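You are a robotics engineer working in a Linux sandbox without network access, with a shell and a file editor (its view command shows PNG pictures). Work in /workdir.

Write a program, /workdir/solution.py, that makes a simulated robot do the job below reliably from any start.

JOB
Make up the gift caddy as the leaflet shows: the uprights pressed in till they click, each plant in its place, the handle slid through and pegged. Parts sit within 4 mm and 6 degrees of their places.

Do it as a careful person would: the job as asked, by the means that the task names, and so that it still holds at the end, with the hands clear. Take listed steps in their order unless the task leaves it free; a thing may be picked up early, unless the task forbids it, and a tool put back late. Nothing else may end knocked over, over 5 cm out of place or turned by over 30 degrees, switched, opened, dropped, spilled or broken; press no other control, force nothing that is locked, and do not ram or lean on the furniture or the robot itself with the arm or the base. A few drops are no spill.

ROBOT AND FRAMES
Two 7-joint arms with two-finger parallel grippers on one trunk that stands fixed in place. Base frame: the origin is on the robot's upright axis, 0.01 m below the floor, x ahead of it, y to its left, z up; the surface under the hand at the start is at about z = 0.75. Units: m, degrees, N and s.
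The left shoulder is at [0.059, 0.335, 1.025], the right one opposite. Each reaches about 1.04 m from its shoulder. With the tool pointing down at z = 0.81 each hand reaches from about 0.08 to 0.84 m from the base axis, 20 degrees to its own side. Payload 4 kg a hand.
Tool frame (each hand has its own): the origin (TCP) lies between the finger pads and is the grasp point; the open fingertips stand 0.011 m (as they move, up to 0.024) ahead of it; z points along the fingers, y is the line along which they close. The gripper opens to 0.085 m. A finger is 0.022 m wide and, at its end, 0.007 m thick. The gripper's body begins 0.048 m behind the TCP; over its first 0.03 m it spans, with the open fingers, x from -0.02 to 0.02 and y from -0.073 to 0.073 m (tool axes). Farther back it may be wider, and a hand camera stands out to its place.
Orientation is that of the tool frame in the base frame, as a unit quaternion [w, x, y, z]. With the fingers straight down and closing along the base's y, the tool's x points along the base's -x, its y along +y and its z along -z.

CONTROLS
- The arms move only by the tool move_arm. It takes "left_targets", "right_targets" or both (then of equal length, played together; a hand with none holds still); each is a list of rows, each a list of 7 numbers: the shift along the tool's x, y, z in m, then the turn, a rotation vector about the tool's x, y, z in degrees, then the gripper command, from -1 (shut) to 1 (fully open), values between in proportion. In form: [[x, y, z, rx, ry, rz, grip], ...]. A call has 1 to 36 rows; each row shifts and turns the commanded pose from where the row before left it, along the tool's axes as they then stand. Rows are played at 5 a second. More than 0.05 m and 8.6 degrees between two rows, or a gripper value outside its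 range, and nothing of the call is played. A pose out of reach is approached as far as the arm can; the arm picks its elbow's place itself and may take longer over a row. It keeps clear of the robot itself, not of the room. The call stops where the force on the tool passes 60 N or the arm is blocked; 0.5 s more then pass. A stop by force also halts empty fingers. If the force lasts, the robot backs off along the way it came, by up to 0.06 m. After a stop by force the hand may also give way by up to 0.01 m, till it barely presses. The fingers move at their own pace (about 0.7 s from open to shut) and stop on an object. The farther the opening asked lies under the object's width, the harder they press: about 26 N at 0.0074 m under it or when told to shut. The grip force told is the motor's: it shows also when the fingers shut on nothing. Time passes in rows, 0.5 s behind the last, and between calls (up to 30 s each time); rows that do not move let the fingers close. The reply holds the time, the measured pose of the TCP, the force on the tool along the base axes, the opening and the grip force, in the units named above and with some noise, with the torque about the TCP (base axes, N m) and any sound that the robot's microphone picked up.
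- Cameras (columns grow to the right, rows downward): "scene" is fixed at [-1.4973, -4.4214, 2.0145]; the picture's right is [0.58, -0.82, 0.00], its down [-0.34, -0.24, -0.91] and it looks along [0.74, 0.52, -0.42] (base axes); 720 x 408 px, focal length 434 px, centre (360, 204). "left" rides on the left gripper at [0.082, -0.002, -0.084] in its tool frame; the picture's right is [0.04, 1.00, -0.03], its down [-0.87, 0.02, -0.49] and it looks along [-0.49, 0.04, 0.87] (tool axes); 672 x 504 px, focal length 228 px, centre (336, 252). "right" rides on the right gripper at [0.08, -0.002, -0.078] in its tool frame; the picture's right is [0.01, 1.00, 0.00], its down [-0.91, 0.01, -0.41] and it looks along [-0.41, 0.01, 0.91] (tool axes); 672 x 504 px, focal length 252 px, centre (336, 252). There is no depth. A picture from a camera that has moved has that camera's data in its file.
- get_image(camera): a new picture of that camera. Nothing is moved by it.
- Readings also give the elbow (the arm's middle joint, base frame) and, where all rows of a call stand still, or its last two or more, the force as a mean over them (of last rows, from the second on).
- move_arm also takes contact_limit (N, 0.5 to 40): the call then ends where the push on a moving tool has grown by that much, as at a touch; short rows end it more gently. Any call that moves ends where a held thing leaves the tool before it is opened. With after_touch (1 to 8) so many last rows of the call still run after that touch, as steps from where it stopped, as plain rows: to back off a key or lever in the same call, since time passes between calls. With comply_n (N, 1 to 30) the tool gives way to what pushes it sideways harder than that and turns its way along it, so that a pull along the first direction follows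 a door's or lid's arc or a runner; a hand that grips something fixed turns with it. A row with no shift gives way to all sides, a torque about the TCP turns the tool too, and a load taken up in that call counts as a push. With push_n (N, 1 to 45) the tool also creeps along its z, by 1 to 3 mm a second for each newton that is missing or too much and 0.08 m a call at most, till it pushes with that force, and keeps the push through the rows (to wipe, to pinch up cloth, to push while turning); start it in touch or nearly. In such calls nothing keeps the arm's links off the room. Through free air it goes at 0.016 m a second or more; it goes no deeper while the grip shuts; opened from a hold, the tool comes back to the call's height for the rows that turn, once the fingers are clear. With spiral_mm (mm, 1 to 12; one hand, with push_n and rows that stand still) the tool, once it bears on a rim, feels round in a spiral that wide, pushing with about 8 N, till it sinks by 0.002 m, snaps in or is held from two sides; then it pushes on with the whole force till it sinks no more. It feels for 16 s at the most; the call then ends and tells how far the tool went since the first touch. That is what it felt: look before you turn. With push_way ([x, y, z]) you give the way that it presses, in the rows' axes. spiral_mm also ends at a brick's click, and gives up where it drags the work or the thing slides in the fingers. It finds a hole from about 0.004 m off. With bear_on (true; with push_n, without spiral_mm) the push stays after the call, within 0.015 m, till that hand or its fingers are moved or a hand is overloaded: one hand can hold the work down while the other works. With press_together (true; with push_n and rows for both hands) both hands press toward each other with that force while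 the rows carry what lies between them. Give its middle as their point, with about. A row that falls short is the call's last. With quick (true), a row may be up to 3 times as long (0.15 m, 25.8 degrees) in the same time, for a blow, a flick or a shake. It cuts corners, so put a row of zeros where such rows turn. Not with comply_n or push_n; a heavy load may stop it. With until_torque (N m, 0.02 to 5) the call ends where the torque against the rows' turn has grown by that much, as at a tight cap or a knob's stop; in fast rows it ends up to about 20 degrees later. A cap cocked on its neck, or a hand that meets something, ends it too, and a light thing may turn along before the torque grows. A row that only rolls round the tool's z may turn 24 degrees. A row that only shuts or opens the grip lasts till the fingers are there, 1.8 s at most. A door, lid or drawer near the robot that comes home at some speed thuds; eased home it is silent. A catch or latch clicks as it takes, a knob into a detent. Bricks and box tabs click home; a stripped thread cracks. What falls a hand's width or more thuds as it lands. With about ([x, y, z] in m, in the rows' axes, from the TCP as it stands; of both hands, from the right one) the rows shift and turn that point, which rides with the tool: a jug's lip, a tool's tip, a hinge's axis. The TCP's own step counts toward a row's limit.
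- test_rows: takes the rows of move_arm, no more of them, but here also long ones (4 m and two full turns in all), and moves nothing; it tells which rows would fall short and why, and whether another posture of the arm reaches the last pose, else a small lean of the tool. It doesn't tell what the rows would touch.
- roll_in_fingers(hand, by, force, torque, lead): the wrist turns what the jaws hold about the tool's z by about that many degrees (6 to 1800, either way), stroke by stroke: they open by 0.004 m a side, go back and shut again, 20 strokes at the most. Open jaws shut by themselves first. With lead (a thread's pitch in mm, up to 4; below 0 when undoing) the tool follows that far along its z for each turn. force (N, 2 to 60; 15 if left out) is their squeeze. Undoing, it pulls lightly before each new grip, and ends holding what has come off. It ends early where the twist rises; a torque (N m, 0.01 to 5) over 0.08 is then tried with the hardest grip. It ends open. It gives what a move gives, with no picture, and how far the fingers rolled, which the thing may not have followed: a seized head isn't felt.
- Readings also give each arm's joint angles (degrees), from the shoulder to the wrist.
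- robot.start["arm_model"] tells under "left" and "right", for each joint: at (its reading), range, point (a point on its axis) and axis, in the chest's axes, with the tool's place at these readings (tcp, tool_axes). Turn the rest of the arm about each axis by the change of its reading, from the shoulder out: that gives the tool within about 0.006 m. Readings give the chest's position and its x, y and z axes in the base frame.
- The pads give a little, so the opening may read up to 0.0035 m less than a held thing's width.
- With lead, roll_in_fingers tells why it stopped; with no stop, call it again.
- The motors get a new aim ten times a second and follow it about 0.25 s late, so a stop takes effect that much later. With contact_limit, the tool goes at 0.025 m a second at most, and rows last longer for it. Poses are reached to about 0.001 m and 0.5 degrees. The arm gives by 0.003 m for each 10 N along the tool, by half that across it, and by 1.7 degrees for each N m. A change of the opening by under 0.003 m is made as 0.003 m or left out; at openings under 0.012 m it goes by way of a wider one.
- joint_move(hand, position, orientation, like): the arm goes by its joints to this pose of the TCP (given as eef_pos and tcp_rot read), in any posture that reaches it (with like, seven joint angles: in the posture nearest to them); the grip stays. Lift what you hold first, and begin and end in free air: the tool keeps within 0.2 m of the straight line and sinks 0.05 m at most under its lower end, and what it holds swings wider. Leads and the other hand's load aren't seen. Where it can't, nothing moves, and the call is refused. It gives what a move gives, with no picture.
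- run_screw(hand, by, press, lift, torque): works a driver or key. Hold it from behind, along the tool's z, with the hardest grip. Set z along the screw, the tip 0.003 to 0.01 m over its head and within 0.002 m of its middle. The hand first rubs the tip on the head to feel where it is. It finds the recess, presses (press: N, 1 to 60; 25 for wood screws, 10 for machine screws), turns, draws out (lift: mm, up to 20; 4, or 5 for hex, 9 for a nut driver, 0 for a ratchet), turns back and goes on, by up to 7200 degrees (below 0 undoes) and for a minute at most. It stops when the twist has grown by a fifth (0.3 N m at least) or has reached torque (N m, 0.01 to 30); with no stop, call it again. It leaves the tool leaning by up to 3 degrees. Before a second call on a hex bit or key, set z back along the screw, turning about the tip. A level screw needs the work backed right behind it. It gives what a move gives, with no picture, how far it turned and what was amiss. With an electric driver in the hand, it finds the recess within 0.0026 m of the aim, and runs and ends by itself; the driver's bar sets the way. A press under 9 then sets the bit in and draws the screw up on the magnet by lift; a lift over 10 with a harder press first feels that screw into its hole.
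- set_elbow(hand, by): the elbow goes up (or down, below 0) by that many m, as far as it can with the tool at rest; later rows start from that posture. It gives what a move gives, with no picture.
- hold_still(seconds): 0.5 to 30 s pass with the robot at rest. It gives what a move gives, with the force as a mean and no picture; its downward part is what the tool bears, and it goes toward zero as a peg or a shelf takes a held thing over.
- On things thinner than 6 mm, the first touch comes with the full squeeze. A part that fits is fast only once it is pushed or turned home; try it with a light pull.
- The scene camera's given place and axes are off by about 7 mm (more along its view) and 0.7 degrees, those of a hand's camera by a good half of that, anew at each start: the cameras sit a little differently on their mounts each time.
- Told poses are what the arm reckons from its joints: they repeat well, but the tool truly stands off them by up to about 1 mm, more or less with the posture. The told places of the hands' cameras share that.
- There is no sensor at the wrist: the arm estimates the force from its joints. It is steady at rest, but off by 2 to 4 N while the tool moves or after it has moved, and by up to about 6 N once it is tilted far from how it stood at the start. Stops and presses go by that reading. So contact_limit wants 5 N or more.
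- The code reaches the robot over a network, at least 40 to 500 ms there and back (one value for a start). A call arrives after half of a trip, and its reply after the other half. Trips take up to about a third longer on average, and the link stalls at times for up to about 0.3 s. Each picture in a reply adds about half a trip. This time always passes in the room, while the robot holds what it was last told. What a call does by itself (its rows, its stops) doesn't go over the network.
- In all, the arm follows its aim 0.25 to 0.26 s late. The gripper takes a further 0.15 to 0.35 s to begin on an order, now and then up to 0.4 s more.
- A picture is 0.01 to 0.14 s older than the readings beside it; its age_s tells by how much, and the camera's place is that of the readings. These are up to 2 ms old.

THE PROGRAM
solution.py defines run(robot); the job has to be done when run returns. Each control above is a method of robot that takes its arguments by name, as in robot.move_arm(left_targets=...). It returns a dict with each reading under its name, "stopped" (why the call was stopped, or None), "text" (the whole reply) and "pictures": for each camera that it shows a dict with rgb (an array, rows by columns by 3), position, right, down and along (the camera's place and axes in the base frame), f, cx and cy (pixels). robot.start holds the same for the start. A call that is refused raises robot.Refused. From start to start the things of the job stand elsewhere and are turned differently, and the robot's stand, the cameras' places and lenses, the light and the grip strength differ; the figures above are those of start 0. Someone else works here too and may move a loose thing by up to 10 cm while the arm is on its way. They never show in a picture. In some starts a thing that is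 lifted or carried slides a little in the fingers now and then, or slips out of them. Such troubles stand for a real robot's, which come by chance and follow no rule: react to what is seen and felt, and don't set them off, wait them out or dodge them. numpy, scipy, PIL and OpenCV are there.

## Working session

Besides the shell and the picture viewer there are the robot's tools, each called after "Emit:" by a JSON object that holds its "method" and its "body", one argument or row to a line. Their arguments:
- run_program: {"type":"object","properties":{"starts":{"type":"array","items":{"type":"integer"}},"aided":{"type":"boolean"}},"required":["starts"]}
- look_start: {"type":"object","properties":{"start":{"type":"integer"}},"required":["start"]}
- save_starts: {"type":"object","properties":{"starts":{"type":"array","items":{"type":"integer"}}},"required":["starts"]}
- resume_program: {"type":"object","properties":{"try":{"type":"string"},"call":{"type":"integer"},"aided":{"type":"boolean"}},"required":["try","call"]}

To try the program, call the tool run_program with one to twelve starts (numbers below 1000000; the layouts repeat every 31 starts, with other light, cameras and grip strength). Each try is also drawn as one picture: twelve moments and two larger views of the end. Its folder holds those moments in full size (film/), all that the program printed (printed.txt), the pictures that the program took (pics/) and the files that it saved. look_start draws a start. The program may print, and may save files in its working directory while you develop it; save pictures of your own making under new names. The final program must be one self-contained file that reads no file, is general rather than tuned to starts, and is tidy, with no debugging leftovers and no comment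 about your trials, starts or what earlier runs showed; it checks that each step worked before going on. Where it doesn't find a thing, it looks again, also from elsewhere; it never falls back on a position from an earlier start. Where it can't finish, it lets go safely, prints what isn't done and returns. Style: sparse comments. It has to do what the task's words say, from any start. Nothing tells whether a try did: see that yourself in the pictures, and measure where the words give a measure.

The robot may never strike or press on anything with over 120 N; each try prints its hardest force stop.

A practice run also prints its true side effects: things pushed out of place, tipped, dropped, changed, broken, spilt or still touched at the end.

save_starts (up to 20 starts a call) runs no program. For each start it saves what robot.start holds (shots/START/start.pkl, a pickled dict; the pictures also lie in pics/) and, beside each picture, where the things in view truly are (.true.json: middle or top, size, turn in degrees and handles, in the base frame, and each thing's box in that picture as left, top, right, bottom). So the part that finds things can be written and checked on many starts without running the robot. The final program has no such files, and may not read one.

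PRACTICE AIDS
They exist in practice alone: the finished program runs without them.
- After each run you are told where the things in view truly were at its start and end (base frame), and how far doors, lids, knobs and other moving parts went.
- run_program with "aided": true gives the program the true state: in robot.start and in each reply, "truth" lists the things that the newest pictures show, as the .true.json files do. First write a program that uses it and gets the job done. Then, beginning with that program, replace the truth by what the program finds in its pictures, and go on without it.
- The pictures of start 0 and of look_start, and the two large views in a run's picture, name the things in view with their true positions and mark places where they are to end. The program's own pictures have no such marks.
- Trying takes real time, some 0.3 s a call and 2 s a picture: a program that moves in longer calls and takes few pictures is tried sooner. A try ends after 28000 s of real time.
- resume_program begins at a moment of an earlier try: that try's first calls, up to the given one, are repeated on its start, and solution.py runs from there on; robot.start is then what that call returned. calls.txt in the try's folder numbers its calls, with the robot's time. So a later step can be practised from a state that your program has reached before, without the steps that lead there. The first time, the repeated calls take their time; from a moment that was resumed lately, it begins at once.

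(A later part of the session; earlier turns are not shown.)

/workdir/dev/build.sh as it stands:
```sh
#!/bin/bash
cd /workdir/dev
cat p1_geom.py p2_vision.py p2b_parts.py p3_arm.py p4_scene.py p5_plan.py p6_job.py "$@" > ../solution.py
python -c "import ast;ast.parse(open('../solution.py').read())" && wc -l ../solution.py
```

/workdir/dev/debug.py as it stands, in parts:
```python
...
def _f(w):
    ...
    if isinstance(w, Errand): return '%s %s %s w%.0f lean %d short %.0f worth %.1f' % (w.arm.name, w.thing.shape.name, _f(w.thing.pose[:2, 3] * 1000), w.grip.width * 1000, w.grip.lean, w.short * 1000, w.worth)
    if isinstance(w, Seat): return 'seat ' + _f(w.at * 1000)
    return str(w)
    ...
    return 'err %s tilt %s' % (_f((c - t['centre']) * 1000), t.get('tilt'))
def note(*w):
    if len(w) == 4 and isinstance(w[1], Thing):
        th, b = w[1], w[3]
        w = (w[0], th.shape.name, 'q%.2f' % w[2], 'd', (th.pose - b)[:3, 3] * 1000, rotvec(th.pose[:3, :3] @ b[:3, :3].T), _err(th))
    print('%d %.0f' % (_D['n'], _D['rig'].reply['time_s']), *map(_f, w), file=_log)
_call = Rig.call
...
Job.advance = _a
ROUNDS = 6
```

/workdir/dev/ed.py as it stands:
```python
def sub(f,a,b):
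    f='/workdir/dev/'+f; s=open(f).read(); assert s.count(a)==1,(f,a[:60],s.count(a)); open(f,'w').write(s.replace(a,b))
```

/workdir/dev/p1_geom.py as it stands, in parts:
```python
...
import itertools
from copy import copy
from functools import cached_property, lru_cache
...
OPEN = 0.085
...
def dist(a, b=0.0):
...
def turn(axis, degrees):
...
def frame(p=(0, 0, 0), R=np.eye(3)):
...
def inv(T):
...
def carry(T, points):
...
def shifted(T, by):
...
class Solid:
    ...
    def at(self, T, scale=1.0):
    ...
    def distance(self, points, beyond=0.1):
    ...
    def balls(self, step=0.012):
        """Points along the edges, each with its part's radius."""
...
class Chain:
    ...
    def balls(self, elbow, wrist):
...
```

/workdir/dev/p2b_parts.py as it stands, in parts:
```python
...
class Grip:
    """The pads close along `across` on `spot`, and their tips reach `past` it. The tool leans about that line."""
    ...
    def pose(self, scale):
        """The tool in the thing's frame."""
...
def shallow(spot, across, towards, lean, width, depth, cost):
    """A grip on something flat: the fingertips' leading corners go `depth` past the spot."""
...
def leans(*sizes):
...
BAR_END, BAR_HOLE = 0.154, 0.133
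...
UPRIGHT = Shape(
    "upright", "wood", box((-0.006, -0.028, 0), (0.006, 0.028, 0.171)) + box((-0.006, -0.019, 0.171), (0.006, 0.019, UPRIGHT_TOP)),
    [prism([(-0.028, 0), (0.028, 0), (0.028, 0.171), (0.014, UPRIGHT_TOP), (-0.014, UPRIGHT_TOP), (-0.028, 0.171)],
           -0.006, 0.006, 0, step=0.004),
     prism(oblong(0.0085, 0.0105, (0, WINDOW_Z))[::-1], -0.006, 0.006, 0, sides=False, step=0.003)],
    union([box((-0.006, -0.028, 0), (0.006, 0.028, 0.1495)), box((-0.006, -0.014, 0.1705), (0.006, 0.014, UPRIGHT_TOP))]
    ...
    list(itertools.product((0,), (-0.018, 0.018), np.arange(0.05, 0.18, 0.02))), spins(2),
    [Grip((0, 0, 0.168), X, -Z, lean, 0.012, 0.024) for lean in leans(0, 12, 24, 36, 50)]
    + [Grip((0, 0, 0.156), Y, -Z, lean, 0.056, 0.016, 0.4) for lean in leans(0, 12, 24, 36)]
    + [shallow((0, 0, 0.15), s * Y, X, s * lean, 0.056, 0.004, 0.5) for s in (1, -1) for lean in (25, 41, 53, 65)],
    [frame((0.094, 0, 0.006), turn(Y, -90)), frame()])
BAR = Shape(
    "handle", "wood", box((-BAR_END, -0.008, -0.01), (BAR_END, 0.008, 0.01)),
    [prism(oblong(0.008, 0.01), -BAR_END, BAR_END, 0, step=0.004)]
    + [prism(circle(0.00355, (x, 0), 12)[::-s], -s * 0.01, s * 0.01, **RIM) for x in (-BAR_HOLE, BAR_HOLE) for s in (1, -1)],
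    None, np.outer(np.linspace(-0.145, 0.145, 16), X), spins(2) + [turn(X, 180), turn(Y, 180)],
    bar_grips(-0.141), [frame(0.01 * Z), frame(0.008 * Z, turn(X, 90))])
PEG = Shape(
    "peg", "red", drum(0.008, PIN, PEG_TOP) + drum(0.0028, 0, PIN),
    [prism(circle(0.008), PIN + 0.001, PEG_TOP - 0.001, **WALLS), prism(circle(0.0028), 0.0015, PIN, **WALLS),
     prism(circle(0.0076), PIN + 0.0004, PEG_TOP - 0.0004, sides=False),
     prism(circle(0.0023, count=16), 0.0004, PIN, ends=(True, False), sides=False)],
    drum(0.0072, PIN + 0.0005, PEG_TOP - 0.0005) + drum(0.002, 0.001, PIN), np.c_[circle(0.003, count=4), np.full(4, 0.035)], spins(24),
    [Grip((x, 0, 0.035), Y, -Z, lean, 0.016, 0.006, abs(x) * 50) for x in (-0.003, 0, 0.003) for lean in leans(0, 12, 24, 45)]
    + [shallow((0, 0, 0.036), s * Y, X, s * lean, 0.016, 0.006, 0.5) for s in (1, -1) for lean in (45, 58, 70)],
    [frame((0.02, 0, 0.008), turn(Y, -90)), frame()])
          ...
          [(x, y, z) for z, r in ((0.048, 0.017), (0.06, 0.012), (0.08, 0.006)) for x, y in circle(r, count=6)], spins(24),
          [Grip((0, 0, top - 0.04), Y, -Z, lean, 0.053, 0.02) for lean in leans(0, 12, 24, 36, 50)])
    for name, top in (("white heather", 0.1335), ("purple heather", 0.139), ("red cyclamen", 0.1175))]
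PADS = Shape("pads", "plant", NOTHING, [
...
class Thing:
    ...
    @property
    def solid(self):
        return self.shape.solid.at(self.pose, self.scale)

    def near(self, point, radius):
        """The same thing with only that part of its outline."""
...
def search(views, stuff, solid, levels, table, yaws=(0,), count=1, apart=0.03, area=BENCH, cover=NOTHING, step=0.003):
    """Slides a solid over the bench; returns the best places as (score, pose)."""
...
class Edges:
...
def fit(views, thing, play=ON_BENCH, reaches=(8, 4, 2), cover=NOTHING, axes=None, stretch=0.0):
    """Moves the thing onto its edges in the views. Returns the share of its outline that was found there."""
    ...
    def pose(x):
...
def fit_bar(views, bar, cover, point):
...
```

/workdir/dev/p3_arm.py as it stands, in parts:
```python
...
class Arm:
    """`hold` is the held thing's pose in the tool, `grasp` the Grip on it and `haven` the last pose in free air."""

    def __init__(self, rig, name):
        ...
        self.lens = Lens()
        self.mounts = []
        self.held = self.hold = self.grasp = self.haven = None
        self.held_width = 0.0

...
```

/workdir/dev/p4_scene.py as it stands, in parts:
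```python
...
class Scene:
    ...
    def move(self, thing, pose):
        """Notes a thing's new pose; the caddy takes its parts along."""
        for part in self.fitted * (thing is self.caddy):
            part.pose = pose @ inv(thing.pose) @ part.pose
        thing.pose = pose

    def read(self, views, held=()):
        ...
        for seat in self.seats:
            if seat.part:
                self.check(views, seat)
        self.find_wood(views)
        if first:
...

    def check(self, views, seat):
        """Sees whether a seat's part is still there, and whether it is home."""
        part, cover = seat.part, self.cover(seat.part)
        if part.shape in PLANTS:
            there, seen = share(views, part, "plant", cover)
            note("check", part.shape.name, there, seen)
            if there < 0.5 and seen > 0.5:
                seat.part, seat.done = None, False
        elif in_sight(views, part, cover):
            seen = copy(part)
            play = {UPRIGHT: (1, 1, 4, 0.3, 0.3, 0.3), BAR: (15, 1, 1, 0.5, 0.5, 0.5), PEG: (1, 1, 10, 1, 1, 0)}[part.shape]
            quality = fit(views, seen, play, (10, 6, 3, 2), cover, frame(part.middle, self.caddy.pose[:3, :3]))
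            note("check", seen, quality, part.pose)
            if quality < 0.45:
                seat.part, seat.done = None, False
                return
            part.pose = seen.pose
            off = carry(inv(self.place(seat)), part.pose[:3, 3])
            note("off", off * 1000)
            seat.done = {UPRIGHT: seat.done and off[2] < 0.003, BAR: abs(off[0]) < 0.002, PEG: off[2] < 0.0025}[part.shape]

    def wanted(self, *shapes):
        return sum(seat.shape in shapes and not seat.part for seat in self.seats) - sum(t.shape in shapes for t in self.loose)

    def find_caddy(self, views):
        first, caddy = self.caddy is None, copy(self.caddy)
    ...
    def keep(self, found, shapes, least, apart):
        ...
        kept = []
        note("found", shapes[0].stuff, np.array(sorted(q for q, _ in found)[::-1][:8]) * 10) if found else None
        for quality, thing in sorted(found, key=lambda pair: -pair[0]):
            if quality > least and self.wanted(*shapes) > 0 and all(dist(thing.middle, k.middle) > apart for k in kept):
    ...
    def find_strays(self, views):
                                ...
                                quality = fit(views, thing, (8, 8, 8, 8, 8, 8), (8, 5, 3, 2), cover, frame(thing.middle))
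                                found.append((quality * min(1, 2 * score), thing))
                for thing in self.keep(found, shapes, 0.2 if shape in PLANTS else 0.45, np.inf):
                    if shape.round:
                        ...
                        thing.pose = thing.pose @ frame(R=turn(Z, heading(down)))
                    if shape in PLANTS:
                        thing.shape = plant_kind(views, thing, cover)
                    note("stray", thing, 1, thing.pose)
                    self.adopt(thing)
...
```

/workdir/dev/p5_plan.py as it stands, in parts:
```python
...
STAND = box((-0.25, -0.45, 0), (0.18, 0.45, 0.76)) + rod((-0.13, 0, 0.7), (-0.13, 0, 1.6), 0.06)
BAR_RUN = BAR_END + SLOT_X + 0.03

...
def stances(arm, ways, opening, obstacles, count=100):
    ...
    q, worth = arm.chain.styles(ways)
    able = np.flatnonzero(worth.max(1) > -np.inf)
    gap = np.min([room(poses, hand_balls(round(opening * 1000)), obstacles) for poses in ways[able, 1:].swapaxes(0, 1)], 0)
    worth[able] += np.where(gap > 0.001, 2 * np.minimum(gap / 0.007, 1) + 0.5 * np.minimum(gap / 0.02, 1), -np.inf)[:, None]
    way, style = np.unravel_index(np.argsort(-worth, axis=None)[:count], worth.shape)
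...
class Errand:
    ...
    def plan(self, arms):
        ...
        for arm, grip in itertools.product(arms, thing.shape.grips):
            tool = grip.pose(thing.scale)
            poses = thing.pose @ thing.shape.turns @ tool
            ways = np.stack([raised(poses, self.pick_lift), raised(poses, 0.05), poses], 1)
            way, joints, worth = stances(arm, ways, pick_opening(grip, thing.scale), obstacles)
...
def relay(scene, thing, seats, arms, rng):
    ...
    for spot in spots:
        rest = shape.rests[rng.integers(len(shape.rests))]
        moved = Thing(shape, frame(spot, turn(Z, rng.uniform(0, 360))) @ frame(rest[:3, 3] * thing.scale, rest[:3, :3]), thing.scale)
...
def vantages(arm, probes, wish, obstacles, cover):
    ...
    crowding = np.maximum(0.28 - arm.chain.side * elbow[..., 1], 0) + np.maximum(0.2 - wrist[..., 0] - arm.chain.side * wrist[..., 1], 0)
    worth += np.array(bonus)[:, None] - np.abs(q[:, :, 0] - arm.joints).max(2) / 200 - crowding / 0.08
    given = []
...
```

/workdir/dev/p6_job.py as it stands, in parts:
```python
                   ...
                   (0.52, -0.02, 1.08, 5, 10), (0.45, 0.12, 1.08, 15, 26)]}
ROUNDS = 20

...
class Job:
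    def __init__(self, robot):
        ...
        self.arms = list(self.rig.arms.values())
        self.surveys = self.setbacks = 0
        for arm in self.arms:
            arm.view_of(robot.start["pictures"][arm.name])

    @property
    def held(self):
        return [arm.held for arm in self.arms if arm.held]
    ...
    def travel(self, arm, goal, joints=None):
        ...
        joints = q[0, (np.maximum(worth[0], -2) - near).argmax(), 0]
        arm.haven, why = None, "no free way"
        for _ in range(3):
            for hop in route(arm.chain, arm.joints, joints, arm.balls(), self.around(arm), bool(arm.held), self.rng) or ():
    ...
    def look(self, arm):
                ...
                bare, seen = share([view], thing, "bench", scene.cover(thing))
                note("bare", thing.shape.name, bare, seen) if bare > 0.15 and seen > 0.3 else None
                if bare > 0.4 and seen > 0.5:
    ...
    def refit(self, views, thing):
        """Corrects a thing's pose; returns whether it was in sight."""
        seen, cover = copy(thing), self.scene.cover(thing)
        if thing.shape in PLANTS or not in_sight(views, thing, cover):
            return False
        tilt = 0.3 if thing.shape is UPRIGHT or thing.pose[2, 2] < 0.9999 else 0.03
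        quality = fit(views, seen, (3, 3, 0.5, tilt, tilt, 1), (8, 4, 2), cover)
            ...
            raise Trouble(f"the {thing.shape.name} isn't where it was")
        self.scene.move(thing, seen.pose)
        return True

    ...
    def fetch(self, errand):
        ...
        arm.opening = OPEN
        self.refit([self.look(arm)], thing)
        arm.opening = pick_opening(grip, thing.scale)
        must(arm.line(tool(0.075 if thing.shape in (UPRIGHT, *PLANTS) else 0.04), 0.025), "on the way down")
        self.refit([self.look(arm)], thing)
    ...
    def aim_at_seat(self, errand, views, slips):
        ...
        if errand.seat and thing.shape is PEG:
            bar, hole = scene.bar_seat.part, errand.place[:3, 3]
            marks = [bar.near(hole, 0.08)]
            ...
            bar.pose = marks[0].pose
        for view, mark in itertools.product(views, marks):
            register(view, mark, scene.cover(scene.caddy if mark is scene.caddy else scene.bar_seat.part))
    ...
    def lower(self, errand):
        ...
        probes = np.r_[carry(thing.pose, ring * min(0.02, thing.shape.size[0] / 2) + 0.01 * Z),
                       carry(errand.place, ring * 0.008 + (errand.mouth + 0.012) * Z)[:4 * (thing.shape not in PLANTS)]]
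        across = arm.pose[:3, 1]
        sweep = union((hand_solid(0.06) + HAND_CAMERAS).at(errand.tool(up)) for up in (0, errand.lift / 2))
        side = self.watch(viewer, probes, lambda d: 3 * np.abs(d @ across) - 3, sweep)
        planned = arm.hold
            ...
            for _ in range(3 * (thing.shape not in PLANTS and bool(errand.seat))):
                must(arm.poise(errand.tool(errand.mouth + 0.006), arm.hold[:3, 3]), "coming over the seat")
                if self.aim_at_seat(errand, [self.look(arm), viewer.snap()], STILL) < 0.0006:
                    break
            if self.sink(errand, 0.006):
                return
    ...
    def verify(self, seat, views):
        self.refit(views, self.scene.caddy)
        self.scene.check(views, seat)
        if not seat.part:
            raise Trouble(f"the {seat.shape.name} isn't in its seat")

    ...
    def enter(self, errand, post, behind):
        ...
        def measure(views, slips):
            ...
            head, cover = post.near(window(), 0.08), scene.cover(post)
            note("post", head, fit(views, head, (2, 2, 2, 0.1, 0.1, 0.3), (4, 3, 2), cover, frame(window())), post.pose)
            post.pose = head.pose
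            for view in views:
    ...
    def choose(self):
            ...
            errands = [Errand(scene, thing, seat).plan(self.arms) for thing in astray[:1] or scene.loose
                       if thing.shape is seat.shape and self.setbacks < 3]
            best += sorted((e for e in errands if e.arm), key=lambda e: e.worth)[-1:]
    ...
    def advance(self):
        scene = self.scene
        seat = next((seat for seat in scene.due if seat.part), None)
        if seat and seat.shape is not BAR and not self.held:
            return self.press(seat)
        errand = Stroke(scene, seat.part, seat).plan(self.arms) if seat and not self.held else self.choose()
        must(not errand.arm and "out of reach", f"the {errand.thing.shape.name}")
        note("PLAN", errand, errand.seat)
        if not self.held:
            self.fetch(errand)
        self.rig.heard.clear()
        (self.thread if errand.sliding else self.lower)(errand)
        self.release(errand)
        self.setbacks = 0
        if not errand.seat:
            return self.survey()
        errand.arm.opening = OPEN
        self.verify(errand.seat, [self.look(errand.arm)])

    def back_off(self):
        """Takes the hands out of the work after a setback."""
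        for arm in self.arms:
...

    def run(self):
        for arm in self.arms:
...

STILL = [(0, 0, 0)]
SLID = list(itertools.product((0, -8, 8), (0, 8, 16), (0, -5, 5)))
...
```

```bash
cd /workdir/dev; cat ed.py; mkdir -p bak/r026; cp p*.py bak/r026/; cat > /tmp/e.py <<'E'
import sys; sys.path.insert(0,'/workdir/dev')
from ed import sub
# shapes: more grips for lying things
sub('p2b_parts.py','for lean in leans(0, 12, 24, 45)]\n    + [shallow((0, 0, 0.036), s * Y, X, s * lean, 0.016, 0.006, 0.5) for s in (1, -1) for lean in (45, 58, 70)],',
 'for lean in leans(0, 12, 24, 45)]\n    + [shallow((0, 0, 0.036), s * Y, X, s * lean, 0.016, 0.005, 2.0) for s in (1, -1) for lean in (-25, 0, 25, 45, 58, 70)],')
sub('p2b_parts.py','for s in (1, -1) for lean in (25, 41, 53, 65)],','for s in (1, -1) for lean in (25, 41, 53, 65)]\n    + [shallow((0, 0, z), s * Y, X, lean, 0.056, 0.004, 1.5) for z in (0.06, 0.094, 0.13) for s in (1, -1) for lean in leans(0, 25)],')
sub('p2b_parts.py','for lean in leans(0, 12, 24, 36, 50)])\n    for name','for lean in leans(0, 12, 24, 36, 50)]\n          + [Grip((0, 0, z), Y, -Z, lean, 0.053, 0.014, 0.5) for z in (0.044, 0.075) for lean in leans(65, 80, 110)],\n          [frame(), frame((0.06, 0, 0.0201), turn(Y, -83))])\n    for name')
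# arms: shyness
sub('p3_arm.py','''`grasp` the Grip on it and `haven` the last pose in free air."""''','''`grasp` the Grip on it, `haven` the last pose in free air,
    `bound` where the hand was last sent and `mishaps` where it had been sent when things went wrong."""''')
sub('p3_arm.py','''        self.mounts = []
''','''        self.mounts, self.mishaps, self.bound = [], [], self.pose
''')
sub('p3_arm.py','''    def solid(self):
        T, elbow''','''    def shyness(self, poses):
        """The cost of trying again what has gone wrong before."""
        return sum((1.5 * np.exp(-(((poses - T) * (2, 2, 2, 25)) ** 2).sum((1, 2))) for T in self.mishaps), np.zeros(len(poses)))

    def solid(self):
        T, elbow''')
sub('p5_plan.py','''    able = np.flatnonzero(worth.max(1) > -np.inf)
''','''    able = np.flatnonzero(worth.max(1) > -np.inf)
    worth -= arm.shyness(ways[:, 0])[:, None]
''')
sub('p5_plan.py','worth += np.array(bonus)[:, None] -','worth += (bonus - arm.shyness(poses))[:, None] -')
sub('p5_plan.py','rest = shape.rests[rng.integers(len(shape.rests))]','rest = shape.rests[tries // 20]')
sub('p5_plan.py','''            tool = grip.pose(thing.scale)
            poses = thing.pose @ thing.shape.turns @ tool
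''','''            if BEST_STANCE * 2 - grip.cost < self.worth:
                continue
            tool = grip.pose(thing.scale)
            poses = thing.pose @ thing.shape.turns @ tool
''')
sub('p5_plan.py','BAR_RUN = BAR_END','BEST_STANCE = 3.5\nBAR_RUN = BAR_END')
# scene
a=open('p4_scene.py').read(); i=a.index('    def check(self'); j=a.index('    def wanted(self')
a=a[:i]+'''    def check(self, views, seat):
        """Sees whether a seat's part is home; returns False if it isn't there at all."""
        part, cover = seat.part, self.cover(seat.part)
        if part.shape in PLANTS:
            there, seen = share(views, part, "plant", cover)
            note("check", part.shape.name, there, seen)
            return there > 0.5 or seen < 0.5
        if not in_sight(views, part, cover):
            return True
        seen = copy(part)
        play = {UPRIGHT: (1, 1, 4, 0.3, 0.3, 0.3), BAR: (3, 1, 1, 0.5, 0.5, 0.5), PEG: (1, 1, 10, 1, 1, 0)}[part.shape]
        quality = fit(views, seen, play, (10, 6, 3, 2), cover, frame(part.middle, self.caddy.pose[:3, :3]))
        if part.shape is BAR:
            quality = min(quality, fit_bar(views, seen, cover, views[0].tool[:3, 3]) + 0.15)
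        note("check", seen, quality, part.pose)
        if quality < 0.45:
            return False
        self.move(part, seen.pose)
        off = carry(inv(self.place(seat)), part.pose[:3, 3])
        note("off", off * 1000)
        seat.done = {UPRIGHT: seat.done and off[2] < 0.003, BAR: abs(off[0]) < (0.0028 if seat.done else 0.0015),
                     PEG: off[2] < 0.0025}[part.shape]
        return True

'''+a[j:]; open('p4_scene.py','w').write(a)
sub('p4_scene.py','''            if seat.part:
                self.check(views, seat)
''','''            if seat.part and not self.check(views, seat):
                seat.part, seat.done = None, False
''')
sub('p4_scene.py','''the caddy takes its parts along."""
        for part in self.fitted * (thing is self.caddy):
            part.pose = pose @ inv(thing.pose) @ part.pose
''','''the caddy takes its parts along, and the handle its pegs."""
        for part in self.fitted:
            if thing is self.caddy or (thing.shape is BAR and part.shape is PEG):
                part.pose = pose @ inv(thing.pose) @ part.pose
''')
E
python /tmp/e.py
```

```text
def sub(f,a,b):
    f='/workdir/dev/'+f; s=open(f).read(); assert s.count(a)==1,(f,a[:60],s.count(a)); open(f,'w').write(s.replace(a,b))
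```

```bash
cd /workdir/dev; cat > /tmp/e.py <<'E'
import sys; sys.path.insert(0,'/workdir/dev')
from ed import sub
sub('p2b_parts.py','0.016, 0.005, 2.0) for s in (1, -1) for lean in (-25, 0, 25, 45, 58, 70)],','0.016, 0.005, 0.5 if lean > 40 else 2.0)\n       for s in (1, -1) for lean in (-25, 0, 25, 45, 58, 70)],')
sub('p4_scene.py','''                                found.append((quality * min(1, 2 * score), thing))
''','''                                if (floor + known).distance(thing.solid.balls(0.004)[0]).min() < 0.01:
                                    found.append((quality * min(1, 2 * score), thing))
''')
sub('p4_scene.py','''                    if shape in PLANTS:
                        thing.shape = plant_kind(views, thing, cover)
''','''                    if shape in PLANTS and self.wanted(*shapes):
                        thing.shape = plant_kind(views, thing, cover)
                    lowest = carry(thing.pose, shape.outline[:, :3] * self.scale)[:, 2].min() - self.table
                    thing.pose = shifted(thing.pose, -lowest * (lowest < 0.004) * Z)
''')
sub('p4_scene.py','''        note("found", shapes[0].stuff, np.array(sorted(q for q, _ in found)[::-1][:8]) * 10) if found else None
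''','''        note(bool(found), "found", shapes[0].stuff, np.array(sorted(q for q, _ in found)[::-1][:8]) * 10)
''')
sub('debug.py','''def note(*w):
''','''def note(*w):
    if isinstance(w[0], (bool, np.bool_)):
        if not w[0]: return
        w = w[1:]
''')
sub('p6_job.py','note("bare", thing.shape.name, bare, seen) if bare > 0.15 and seen > 0.3 else None','note(bare > 0.15 and seen > 0.3, "bare", thing.shape.name, bare, seen)')
sub('p6_job.py','''        arm.haven, why = None, "no free way"
''','''        arm.haven, arm.bound, why = None, goal, "no free way"
''')
sub('p6_job.py','''        seen, cover = copy(thing), self.scene.cover(thing)
        if thing.shape in PLANTS or not in_sight(views, thing, cover):
            return False
''','''        scene = self.scene
        seen, cover, spot = copy(thing), scene.cover(thing), thing.pose[:2, 3]
        if thing.shape in PLANTS and thing.pose[2, 2] > 0.99 and self.stalls < 2:
            (score, pose), = search(views, "plant", thing.shape.solid.at(frame(), thing.scale), [0.003, 0.05, 0.1], thing.pose[2, 3],
                                    area=(spot - 0.06, spot + 0.06), cover=cover, step=0.002)
            note("plant", score, (pose[:2, 3] - spot) * 1000)
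            if score < 0.25 or dist(pose[:2, 3], spot) > 0.012:
                raise Trouble(f"the {thing.shape.name} isn't where it was")
        if thing.shape in PLANTS or thing is scene.bar_seat.part or not in_sight(views, thing, cover):
            return False
''')
sub('p6_job.py','        self.scene.move(thing, seen.pose)\n        return True','        scene.move(thing, seen.pose)\n        return True')
sub('p6_job.py','''        self.refit([self.look(arm)], thing)
        arm.opening = pick_opening(grip, thing.scale)
''','''        high = self.look(arm)
        self.refit([high], thing)
        arm.opening = pick_opening(grip, thing.scale)
''')
sub('p6_job.py','''        self.refit([self.look(arm)], thing)
        why = arm.line(tool(0)''','''        self.refit([self.look(arm)] + [high] * (thing.shape in PLANTS), thing)
        why = arm.line(tool(0)''')
a=open('p6_job.py').read()
i=a.index('            bar, hole = scene.bar_seat.part, errand.place'); j=a.index('        for view, mark in itertools')
a=a[:i]+'''            self.verify(scene.bar_seat, views)
            must(not scene.bar_seat.done and "it has slid along", "the handle")
            marks = [scene.bar_seat.part.near(errand.place[:3, 3], 0.05)]
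'''+a[j:]
i=a.index('    def run(self):'); j=a.index('STILL = [')
a=a[:i]+'''    def work(self):
        """Takes step after step; looks the bench over anew after each setback, and at the end."""
        for _ in range(ROUNDS):
            try:
                self.back_off()
                if self.stalls != 1 or not self.held:
                    self.survey()
                if not self.scene.due:
                    return
                for _ in range(STEPS):
                    if self.scene.due:
                        self.advance()
            except Exception as trouble:
                print(f"Setback: {trouble}")
                note(not isinstance(trouble, Trouble), trouble)
                self.stalls += 1
                for arm in self.arms:
                    arm.mishaps.append(arm.bound)
                if self.stalls == STALLS:
                    return

    def run(self):
        for arm in self.arms:
            arm.shift((1.1 - arm.pose[2, 3]) * Z)
        self.work()
        for arm in self.arms:
            with suppress(Exception):
                self.back_off()
                if arm.held:
                    errand = relay(self.scene, arm.held, [], self.arms, self.rng)
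                    self.travel(arm, errand.tool(errand.lift), errand.joints)
                    arm.shift(-(errand.lift + 0.02) * Z, 0.005, contact_limit=6)
                    self.release(errand)
        for arm in self.arms:
            with suppress(Exception):
                self.park(arm)
        undone = [f"{seat.shape.name} (step {seat.step})" for seat in self.scene.seats if not seat.done]
        print("Not in place: " + ", ".join(undone) if undone else "The gift caddy is made up.")


'''+a[j:]
open('p6_job.py','w').write(a)
sub('p6_job.py','ROUNDS = 20','ROUNDS, STEPS, STALLS = 25, 25, 8')
sub('debug.py','ROUNDS = 6','''ROUNDS, STALLS = 10, 4
_grip = Arm.grip
def _g(self, o, **k):
    r = _grip(self, o, **k); note(0.025 < o < 0.06 and self.width > o - 0.002, ' g', np.array([o * 1000, self.width * 1000, self.squeeze])); return r
Arm.grip = _g''')
sub('debug.py','''    if isinstance(w, Seat)''','''    if isinstance(w, Exception): return 'EXC ' + traceback.format_exc()
    if isinstance(w, Seat)''')
sub('p6_job.py','self.surveys = self.setbacks = 0','self.surveys = self.stalls = 0')
sub('p6_job.py','and self.setbacks < 3]','and (self.stalls < 3 or not self.held)]')
sub('p6_job.py','''        self.setbacks = 0
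        if not errand.seat:
            return self.survey()
        errand.arm.opening = OPEN
        self.verify(errand.seat, [self.look(errand.arm)])
''','''        if not errand.seat:
            self.stalls = min(self.stalls, 1)
            return self.survey()
        errand.arm.opening = OPEN
        self.verify(errand.seat, [self.look(errand.arm)])
        self.stalls = 0
''')
sub('p6_job.py','''        self.scene.check(views, seat)
        if not seat.part:
''','''        if not self.scene.check(views, seat):
''')
sub('p6_job.py','''            note("post", head, fit(views, head, (2, 2, 2, 0.1, 0.1, 0.3), (4, 3, 2), cover, frame(window())), post.pose)
''','''            must(fit(views, head, (2, 2, 2, 0.1, 0.1, 0.3), (4, 3, 2), cover, frame(window())) < 0.3 and "not found", "the window")
            note("post", head, 1, post.pose)
''')
sub('p6_job.py','''carry(errand.place, ring * 0.008 + (errand.mouth + 0.012) * Z)''','''carry(errand.place, ring * 0.008 + (errand.mouth + 0.005) * Z)''')
sub('p6_job.py','lambda d: 3 * np.abs(d @ across) - 3, sweep)','lambda d: 3 * np.abs(d @ across) - 3 - 2 * np.abs(d[:, 2] - 0.4), sweep)')
sub('p6_job.py','''errand.tool(errand.mouth + 0.006), arm.hold[:3, 3]), "coming over the seat")
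                if self.aim_at_seat(errand, [self.look(arm), viewer.snap()], STILL) < 0.0006:''','''errand.tool(errand.mouth + 0.009), arm.hold[:3, 3]), "coming over the seat")
                if self.aim_at_seat(errand, [self.look(arm), viewer.snap()], STILL) < 0.0008:''')
sub('p6_job.py','if self.sink(errand, 0.006):','if self.sink(errand, 0.005):')
sub('p1_geom.py','from copy import copy','from contextlib import suppress\nfrom copy import copy')
E
python /tmp/e.py; ./build.sh debug.py; cat fake.py | head -60; cat t_route.py
```

```text
2074 ../solution.py
class FakeRobot:
    class Refused(Exception): pass
    def __init__(s,k=1):
        s.start=pickle.load(open('/workdir/shots/1/start.pkl','rb')); s.chains={h:Chain(SIDE[h],np.array([.059,.333*SIDE[h],1.025])) for h in HANDS}; s.hops=0
    def state(s,h,q):
        T,e,_=s.chains[h].forward(q); x,y,z,w=Rotation.from_matrix(T[:3,:3]).as_quat()
        return {'stopped':None,h+'_eef_pos':T[:3,3],h+'_tcp_rot':[w,x,y,z],h+'_joint angles':q,h+'_elbow':e}
    def joint_move(s,hand,position,orientation,like): s.hops+=1; return s.state(hand,like)
from load import *
build(globals(),'p1_geom','p2_vision','p2b_parts','p3_arm','p4_scene','p5_plan','p6_job','draw','fake')
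cv2.setNumThreads(1)
_r=route; import os; os.makedirs('/tmp/q',exist_ok=True)
def route(chain,start,goal,balls,ob,loaded,rng):
    t=time.time(); r=_r(chain,start,goal,balls,ob,loaded,rng)
    if r is None or time.time()-t>2: pickle.dump((chain.side,start,goal,balls,list(vars(ob).values()),loaded),open('/tmp/q/%d_%d.pkl'%(k,abs(start.sum()+goal.sum())*100),'wb'))
    return r or [goal]
for k in ([int(a) for a in sys.argv[1:]] or ALL):
    R=FakeRobot(); J=Job(R); S=J.scene=load_scene(k); out=[str(k)]; t0=time.time()
    def go(a,goal,q,tag):
        t=time.time(); n=R.hops
        try: J.travel(a,goal,q); r=str(R.hops-n)
        except Trouble: r='X'; J.rig.reply.update(R.state(a.name,q))
        out[-1]+=r+('(%.0f)'%(time.time()-t) if time.time()-t>2 else '')
    while not all(s.filled for s in S.seats):
        e=J.choose(); th=e.thing; out.append(th.shape.name[0])
        if not e.arm: out[-1]+='NONE'; S.loose.remove(th); e.seat.filled=True; continue
        a=e.arm; v=J.other(a); t=time.time(); n=R.hops; J.park(v); out[-1]+=str(R.hops-n)+("(%.0f)"%(time.time()-t))*(time.time()-t>2); th.pose=th.pose@e.pick_turn; g=e.grip.pose(th.scale); out[-1]+=a.name[0].upper()
        go(a,shifted(th.pose@g,pick_lift(th.shape)*Z),e.pick_joints,'p'); th.pose=shifted(th.pose,pick_lift(th.shape)*Z); a.take(th); J.rig.reply[a.name+'_grip_width']=e.grip.width
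        go(a,a.chain.forward(e.joints)[0],e.joints,'c')
        P=carry(th.pose,np.c_[circle(0.02,count=4),np.full(4,0.01)]) if th.shape is not BAR else carry(th.pose,np.c_[np.full(4,BAR_END),circle(0.01,count=4)])
        ax=a.pose[:3,1]; cover=a.solid()+solid_of([S.caddy,*S.loose,*S.fitted],th)
        vs=list(itertools.islice(vantages(v,P,lambda d:3*np.abs(d@ax)-3,J.around(v),cover),1))
        if vs: go(v,*vs[0],'v'); d=unit(carry(vs[0][0],v.mount[:3,3])-P.mean(0)); out[-1]+='/%.0f,%.0f'%(abs(d@ax)*10,dist(carry(vs[0][0],v.mount[:3,3]),P.mean(0))*100)
        else: out[-1]+='-'
        a.take(None); J.rig.reply[a.name+'_grip_width']=.085; S.loose.remove(th); e.seat.filled=True
    print(*out,'%.0fs'%(time.time()-t0),flush=True)
```

Emit:
{"method": "run_program", "body": {
  "starts": [31,1,2,3,6,7,9,12,17,19],
  "aided": true
}}

```text
start 31: the simulator could not run this start; take another

start 1: the program ran to its end; ended at 1079 s after 617 calls; force stops 0; side effects: none; picture: runs/027_start1/film.png
truly, at the start (base frame, m): plant caddy middle [0.61, -0.206, 0.753], turned -93.0 degrees; mini heather middle [0.44, 0.011, 0.802], turned -22.0 degrees; mini cyclamen middle [0.604, -0.006, 0.792], turned 125.0 degrees; mini heather middle [0.698, 0.142, 0.8], turned -165.0 degrees; mini heather middle [0.807, 0.125, 0.8], turned -145.0 degrees; mini cyclamen middle [0.498, 0.122, 0.792], turned 52.0 degrees; mini heather middle [0.748, -0.032, 0.802], turned -16.0 degrees; handle peg middle [0.491, -0.299, 0.755], turned -123.0 degrees; handle peg middle [0.6, -0.457, 0.755], turned -27.0 degrees; handle bar middle [0.44, -0.33, 0.744], turned -97.0 degrees; handle upright middle [0.524, -0.45, 0.83], turned -108.0 degrees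; handle upright middle [0.506, -0.512, 0.83], turned 74.0 degrees; parts holder middle [0.504, -0.522, 0.747], turned -106.0 degrees
truly, at the end (base frame, m): plant caddy middle [0.61, -0.206, 0.753], turned -93.0 degrees; mini heather middle [0.569, -0.136, 0.808], turned -42.0 degrees; mini cyclamen middle [0.567, -0.203, 0.798], turned 108.0 degrees; mini heather middle [0.657, -0.142, 0.805], turned -96.0 degrees; mini heather middle [0.563, -0.272, 0.805], turned -179.0 degrees; mini cyclamen middle [0.654, -0.209, 0.798], turned 23.0 degrees; mini heather middle [0.648, -0.276, 0.808], turned -125.0 degrees; handle peg middle [0.618, -0.073, 0.901], turned 168.0 degrees; handle bar middle [0.61, -0.204, 0.896], turned -93.0 degrees; handle upright middle [0.617, -0.094, 0.833], turned -93.0 degrees; handle upright middle [0.604, -0.317, 0.833], turned 87.0 degrees; baby pumpkin middle [0.504, 0.616, 0.752], turned 33.0 degrees; card punnet right front ear middle [0.532, 0.733, 0.735], turned to 0.0 degrees (shut 90.0, open 0.0)
truly, parts that move: card punnet right front ear turns from 90 (shut) to 0 (open) degrees: 0 at the start, 0 to 0 on the way, 0 at the end; card punnet right inner wall turns from 90 (shut) to 0 (open) degrees: -0 at the start, -0 to -0 on the way, -0 at the end; card punnet right wall top turns from 90 (shut) to 0 (open) degrees: -0 at the start, -0 to -0 on the way, -0 at the end
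Setback: the white heather slipped out of the fingers
The gift caddy is made up.

start 2: the program ran to its end; ended at 1188 s after 595 calls; force stops 0; side effects: none; picture: runs/027_start2/film.png
truly, at the start (base frame, m): plant caddy middle [0.67, -0.259, 0.751], turned 161.0 degrees; mini heather middle [0.777, 0.13, 0.802], turned 49.0 degrees; mini cyclamen middle [0.553, -0.082, 0.791], turned 157.0 degrees; mini heather middle [0.683, -0.007, 0.799], turned -106.0 degrees; mini heather middle [0.567, 0.01, 0.799], turned -166.0 degrees; mini cyclamen middle [0.64, 0.167, 0.791], turned -147.0 degrees; mini heather middle [0.71, -0.08, 0.802], turned -33.0 degrees; handle peg middle [0.661, -0.405, 0.752], turned 97.0 degrees; handle peg middle [0.609, -0.362, 0.752], turned 20.0 degrees; handle bar middle [0.451, -0.136, 0.741], turned -103.0 degrees; handle upright middle [0.522, -0.445, 0.831], turned 90.0 degrees; handle upright middle [0.522, -0.512, 0.831], turned 90.0 degrees; parts holder middle [0.522, -0.522, 0.744], turned -90.0 degrees
truly, at the end (base frame, m): plant caddy middle [0.642, -0.249, 0.751], turned 161.0 degrees; mini heather middle [0.723, -0.229, 0.808], turned 60.0 degrees; mini cyclamen middle [0.628, -0.292, 0.797], turned 138.0 degrees; mini heather middle [0.589, -0.182, 0.805], turned 114.0 degrees; mini heather middle [0.692, -0.314, 0.805], turned 161.0 degrees; mini cyclamen middle [0.656, -0.204, 0.797], turned -176.0 degrees; mini heather middle [0.561, -0.27, 0.808], turned 6.0 degrees; handle peg middle [0.513, -0.203, 0.904], turned 105.0 degrees; handle bar middle [0.642, -0.248, 0.9], turned -19.0 degrees; handle upright middle [0.532, -0.21, 0.833], turned 161.0 degrees; handle upright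 middle [0.752, -0.287, 0.833], turned 161.0 degrees; baby pumpkin middle [0.525, 0.6, 0.749], turned 97.0 degrees
truly, parts that move: card punnet right front ear turns from 90 (shut) to 0 (open) degrees: 0 at the start, 0 to 0 on the way, 0 at the end; card punnet right inner wall turns from 90 (shut) to 0 (open) degrees: -0 at the start, -0 to -0 on the way, -0 at the end; card punnet right outer wall turns from 90 (shut) to 0 (open) degrees: 0 at the start, 0 to 0 on the way, 0 at the end
The gift caddy is made up.

start 3: the simulator could not run this start; take another

start 6: the program ran to its end; ended at 982 s after 488 calls; force stops 0; side effects: none; picture: runs/027_start6/film.png
truly, at the start (base frame, m): plant caddy middle [0.64, -0.187, 0.753], turned 134.0 degrees; mini heather middle [0.613, 0.13, 0.805], turned -142.0 degrees; mini cyclamen middle [0.627, 0.264, 0.794], turned -149.0 degrees; mini heather middle [0.645, 0.013, 0.802], turned -165.0 degrees; mini heather middle [0.776, 0.147, 0.802], turned -36.0 degrees; mini cyclamen middle [0.537, 0.282, 0.794], turned 156.0 degrees; mini heather middle [0.528, 0.11, 0.805], turned -31.0 degrees; handle peg middle [0.463, -0.374, 0.754], turned -4.0 degrees; handle bar middle [0.452, -0.188, 0.742], turned -96.0 degrees; handle upright middle [0.552, -0.388, 0.835], turned 100.0 degrees; handle upright middle [0.564, -0.456, 0.835], turned 100.0 degrees; parts holder middle [0.566, -0.466, 0.745], turned -80.0 degrees
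truly, at the end (base frame, m): plant caddy middle [0.64, -0.186, 0.753], turned 135.0 degrees; mini heather middle [0.725, -0.204, 0.811], turned 158.0 degrees; mini cyclamen middle [0.607, -0.218, 0.8], turned 152.0 degrees; mini heather middle [0.657, -0.271, 0.808], turned 150.0 degrees; mini heather middle [0.624, -0.103, 0.808], turned -66.0 degrees; mini cyclamen middle [0.673, -0.152, 0.8], turned -172.0 degrees; mini heather middle [0.557, -0.169, 0.811], turned -62.0 degrees; handle peg middle [0.541, -0.086, 0.911], turned -19.0 degrees; handle bar middle [0.64, -0.187, 0.906], turned -45.0 degrees; handle upright middle [0.555, -0.101, 0.838], turned 135.0 degrees; handle upright middle [0.724, -0.272, 0.838], turned 135.0 degrees
truly, parts that move: card punnet right front ear turns from 90 (shut) to 0 (open) degrees: 0 at the start, 0 to 0 on the way, 0 at the end; card punnet right inner wall turns from 90 (shut) to 0 (open) degrees: -0 at the start, -0 to -0 on the way, -0 at the end; card punnet right wall top turns from 90 (shut) to 0 (open) degrees: -0 at the start, -0 to -0 on the way, -0 at the end
The gift caddy is made up.

start 7: the simulator could not run this start; take another

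start 9: the program ran to its end; ended at 1312 s after 677 calls; force stops 0; side effects: none; picture: runs/027_start9/film.png
truly, at the start (base frame, m): plant caddy middle [0.655, -0.126, 0.753], turned 94.0 degrees; mini heather middle [0.686, 0.151, 0.805], turned 75.0 degrees; mini cyclamen middle [0.494, 0.12, 0.794], turned 71.0 degrees; mini heather middle [0.598, 0.111, 0.802], turned 154.0 degrees; mini heather middle [0.633, 0.321, 0.802], turned 177.0 degrees; mini cyclamen middle [0.69, 0.057, 0.794], turned -81.0 degrees; mini heather middle [0.719, 0.262, 0.805], turned 178.0 degrees; handle peg middle [0.53, -0.53, 0.754], turned 10.0 degrees; handle peg middle [0.607, -0.373, 0.754], turned -66.0 degrees; handle bar middle [0.49, -0.135, 0.742], turned -86.0 degrees; handle upright middle [0.713, -0.327, 0.835], turned 89.0 degrees; handle upright middle [0.711, -0.396, 0.835], turned 89.0 degrees
truly, at the end (base frame, m): plant caddy middle [0.656, -0.126, 0.753], turned 94.0 degrees; mini heather middle [0.604, -0.056, 0.811], turned 35.0 degrees; mini cyclamen middle [0.608, -0.13, 0.8], turned 46.0 degrees; mini heather middle [0.615, -0.2, 0.808], turned 127.0 degrees; mini heather middle [0.697, -0.051, 0.808], turned -163.0 degrees; mini cyclamen middle [0.702, -0.123, 0.8], turned -46.0 degrees; mini heather middle [0.707, -0.194, 0.811], turned 19.0 degrees; handle peg middle [0.665, -0.265, 0.91], turned 37.0 degrees; handle peg middle [0.646, 0.016, 0.91], turned -168.0 degrees; handle bar middle [0.656, -0.125, 0.906], turned -86.0 degrees; handle upright middle [0.648, -0.007, 0.837], turned 94.0 degrees; handle upright middle [0.663, -0.246, 0.837], turned 94.0 degrees; baby pumpkin middle [0.479, 0.677, 0.75],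 turned 20.0 degrees; card punnet right front ear middle [0.513, 0.829, 0.733], turned to 0.0 degrees (shut 90.0, open 0.0)
truly, parts that move: card punnet right front ear turns from 90 (shut) to 0 (open) degrees: 0 at the start, 0 to 0 on the way, 0 at the end; card punnet right inner wall turns from 90 (shut) to 0 (open) degrees: -0 at the start, -0 to -0 on the way, -0 at the end; card punnet right outer wall turns from 90 (shut) to 0 (open) degrees: 0 at the start, 0 to 0 on the way, 0 at the end; card punnet right wall top turns from 90 (shut) to 0 (open) degrees: -0 at the start, -0 to -0 on the way, -0 at the end; card punnet right back ear turns from 90 (shut) to 0 (open) degrees: -0 at the start, -0 to -0 on the way, -0 at the end
Setback: the handle slipped out of the fingers
Setback: the handle: it has slid along
The gift caddy is made up.

start 12: the program ran to its end; ended at 913 s after 511 calls; force stops 0; side effects: none; picture: runs/027_start12/film.png
truly, at the start (base frame, m): plant caddy middle [0.561, -0.303, 0.758], turned 15.0 degrees; mini heather middle [0.564, -0.122, 0.804], turned -41.0 degrees; mini cyclamen middle [0.474, 0.079, 0.794], turned -13.0 degrees; mini heather middle [0.763, -0.011, 0.802], turned -8.0 degrees; mini heather middle [0.698, -0.072, 0.802], turned 160.0 degrees; mini cyclamen middle [0.567, -0.008, 0.794], turned -99.0 degrees; mini heather middle [0.423, 0.207, 0.804], turned -117.0 degrees; handle peg middle [0.519, -0.452, 0.759], turned 75.0 degrees; handle peg middle [0.658, -0.539, 0.759], turned 24.0 degrees; handle bar middle [0.391, -0.203, 0.749], turned -98.0 degrees; handle upright middle [0.422, -0.491, 0.831], turned 80.0 degrees; handle upright middle [0.413, -0.551, 0.831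], turned 82.0 degrees; parts holder middle [0.412, -0.561, 0.752], turned -98.0 degrees
truly, at the end (base frame, m): plant caddy middle [0.562, -0.303, 0.758], turned 15.0 degrees; mini heather middle [0.611, -0.246, 0.81], turned -56.0 degrees; mini cyclamen middle [0.572, -0.343, 0.8], turned -57.0 degrees; mini heather middle [0.634, -0.324, 0.807], turned 11.0 degrees; mini heather middle [0.488, -0.279, 0.807], turned 48.0 degrees; mini cyclamen middle [0.549, -0.262, 0.8], turned -114.0 degrees; mini heather middle [0.512, -0.359, 0.81], turned -87.0 degrees; handle peg middle [0.442, -0.336, 0.897], turned 151.0 degrees; handle peg middle [0.681, -0.269, 0.897], turned 58.0 degrees; handle bar middle [0.562, -0.303, 0.893], turned -164.0 degrees; handle upright middle [0.663, -0.275, 0.833], turned 16.0 degrees; handle upright middle [0.46, -0.331, 0.833], turned -165.0 degrees; parts holder middle [0.412, -0.561, 0.752], turned -98.0 degrees; baby pumpkin middle [0.49, 0.567, 0.758], turned 99.0 degrees; card punnet right front ear middle [0.526, 0.683, 0.741], turned to 0.0 degrees (shut 90.0, open 0.0); card punnet front wall middle [0.535, 0.806, 0.741], turned to -0.0 degrees (shut 90.0, open 0.0)
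truly, parts that move: card punnet right front ear turns from 90 (shut) to 0 (open) degrees: 0 at the start, 0 to 0 on the way, 0 at the end; card punnet front wall turns from 90 (shut) to 0 (open) degrees: -0 at the start, -0 to -0 on the way, -0 at the end; card punnet right inner wall turns from 90 (shut) to 0 (open) degrees: -0 at the start, -0 to -0 on the way, -0 at the end; card punnet right back ear turns from 90 (shut) to 0 (open) degrees: -0 at the start, -0 to -0 on the way, -0 at the end; card punnet right outer wall turns from 90 (shut) to 0 (open) degrees: 0 at the start, 0 to 0 on the way, 0 at the end; card punnet right wall top turns from 90 (shut) to 0 (open) degrees: -0 at the start, -0 to -0 on the way, -0 at the end
The gift caddy is made up.

start 17: the program ran to its end; ended at 1083 s after 553 calls; force stops 0; side effects: none; picture: runs/027_start17/film.png
truly, at the start (base frame, m): plant caddy middle [0.639, -0.117, 0.75], turned 3.0 degrees; mini heather middle [0.77, 0.221, 0.799], turned 45.0 degrees; mini cyclamen middle [0.472, 0.192, 0.788], turned 92.0 degrees; mini heather middle [0.537, 0.266, 0.796], turned -154.0 degrees; mini heather middle [0.553, 0.119, 0.796], turned -79.0 degrees; mini cyclamen middle [0.709, 0.07, 0.788], turned -52.0 degrees; mini heather middle [0.583, 0.025, 0.799], turned 138.0 degrees; handle peg middle [0.548, -0.415, 0.751], turned -66.0 degrees; handle peg middle [0.644, -0.54, 0.751], turned 154.0 degrees; handle bar middle [0.447, -0.195, 0.74], turned -90.0 degrees; handle upright middle [0.703, -0.349, 0.827], turned 82.0 degrees; handle upright middle [0.694, -0.412, 0.827], turned 82.0 degrees; parts holder middle [0.693, -0.422, 0.743], turned -98.0 degrees
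truly, at the end (base frame, m): plant caddy middle [0.64, -0.116, 0.75], turned 3.0 degrees; mini heather middle [0.576, -0.163, 0.804], turned 103.0 degrees; mini cyclamen middle [0.643, -0.159, 0.794], turned 140.0 degrees; mini heather middle [0.708, -0.156, 0.802], turned -144.0 degrees; mini heather middle [0.572, -0.078, 0.802], turned -90.0 degrees; mini cyclamen middle [0.637, -0.071, 0.794], turned -64.0 degrees; mini heather middle [0.704, -0.069, 0.804], turned 171.0 degrees; handle peg middle [0.509, -0.123, 0.897], turned -94.0 degrees; handle bar middle [0.64, -0.116, 0.892], turned 3.0 degrees; handle upright middle [0.751, -0.109, 0.829], turned 3.0 degrees; handle upright middle [0.529, -0.122, 0.829], turned -177.0 degrees
truly, parts that move: card punnet right inner wall turns from 90 (shut) to 0 (open) degrees: -0 at the start, -0 to -0 on the way, -0 at the end; card punnet right wall top turns from 90 (shut) to 0 (open) degrees: -0 at the start, -0 to -0 on the way, -0 at the end; card punnet right front ear turns from 90 (shut) to 0 (open) degrees: 0 at the start, 0 to 0 on the way, 0 at the end
Setback: the white heather didn't hold
The gift caddy is made up.

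start 19: the program did not end by itself; ended at 12110 s after 5537 calls; force stops 0; side effects: none; picture: runs/027_start19/film.png
truly, at the start (base frame, m): plant caddy middle [0.725, -0.132, 0.752], turned 115.0 degrees; mini heather middle [0.583, 0.202, 0.8], turned 147.0 degrees; mini cyclamen middle [0.632, 0.303, 0.789], turned 100.0 degrees; mini heather middle [0.714, 0.243, 0.797], turned -90.0 degrees; mini heather middle [0.509, 0.278, 0.797], turned 169.0 degrees; mini cyclamen middle [0.656, 0.076, 0.789], turned 29.0 degrees; mini heather middle [0.569, 0.117, 0.8], turned 158.0 degrees; handle peg middle [0.551, -0.575, 0.753], turned 65.0 degrees; handle peg middle [0.528, -0.419, 0.753], turned -29.0 degrees; handle bar middle [0.554, -0.16, 0.742], turned -85.0 degrees; handle upright middle [0.719, -0.366, 0.827], turned 133.0 degrees; handle upright middle [0.762, -0.412, 0.827], turned 133.0 degrees
truly, at the end (base frame, m): plant caddy middle [0.725, -0.131, 0.752], turned 115.0 degrees; mini heather middle [0.791, -0.173, 0.805], turned -176.0 degrees; mini cyclamen middle [0.763, -0.114, 0.795], turned 128.0 degrees; mini heather middle [0.61, 0.139, 0.797], turned -113.0 degrees; mini heather middle [0.715, -0.208, 0.803], turned 108.0 degrees; mini cyclamen middle [0.686, -0.149, 0.795], turned -6.0 degrees; mini heather middle [0.66, -0.09, 0.805], turned 167.0 degrees; handle peg middle [0.551, -0.575, 0.753], turned 65.0 degrees; handle peg middle [0.528, -0.419, 0.753], turned -29.0 degrees; handle bar middle [0.554, -0.16, 0.742], turned -85.0 degrees; handle upright middle [0.679, -0.032, 0.829], turned 115.0 degrees; handle upright middle [0.771, -0.231, 0.829], turned 115.0 degrees
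truly, parts that move: card punnet right front ear turns from 90 (shut) to 0 (open) degrees: 0 at the start, 0 to 0 on the way, 0 at the end; card punnet right inner wall turns from 90 (shut) to 0 (open) degrees: -0 at the start, -0 to -0 on the way, -0 at the end; card punnet right wall top turns from 90 (shut) to 0 (open) degrees: -0 at the start, -0 to -0 on the way, -0 at the end
Setback: the upright doesn't go in
Setback: the right hand didn't get through: refused: it found no way there; nothing moved
Setback: the right hand didn't get through: refused: it found no way there; nothing moved
Setback: the right hand didn't get through: refused: it found no way there; nothing moved
Setback: the right hand didn't get through: refused: it found no way there; nothing moved
Setback: the right hand didn't get through: refused: it found no way there; nothing moved
```

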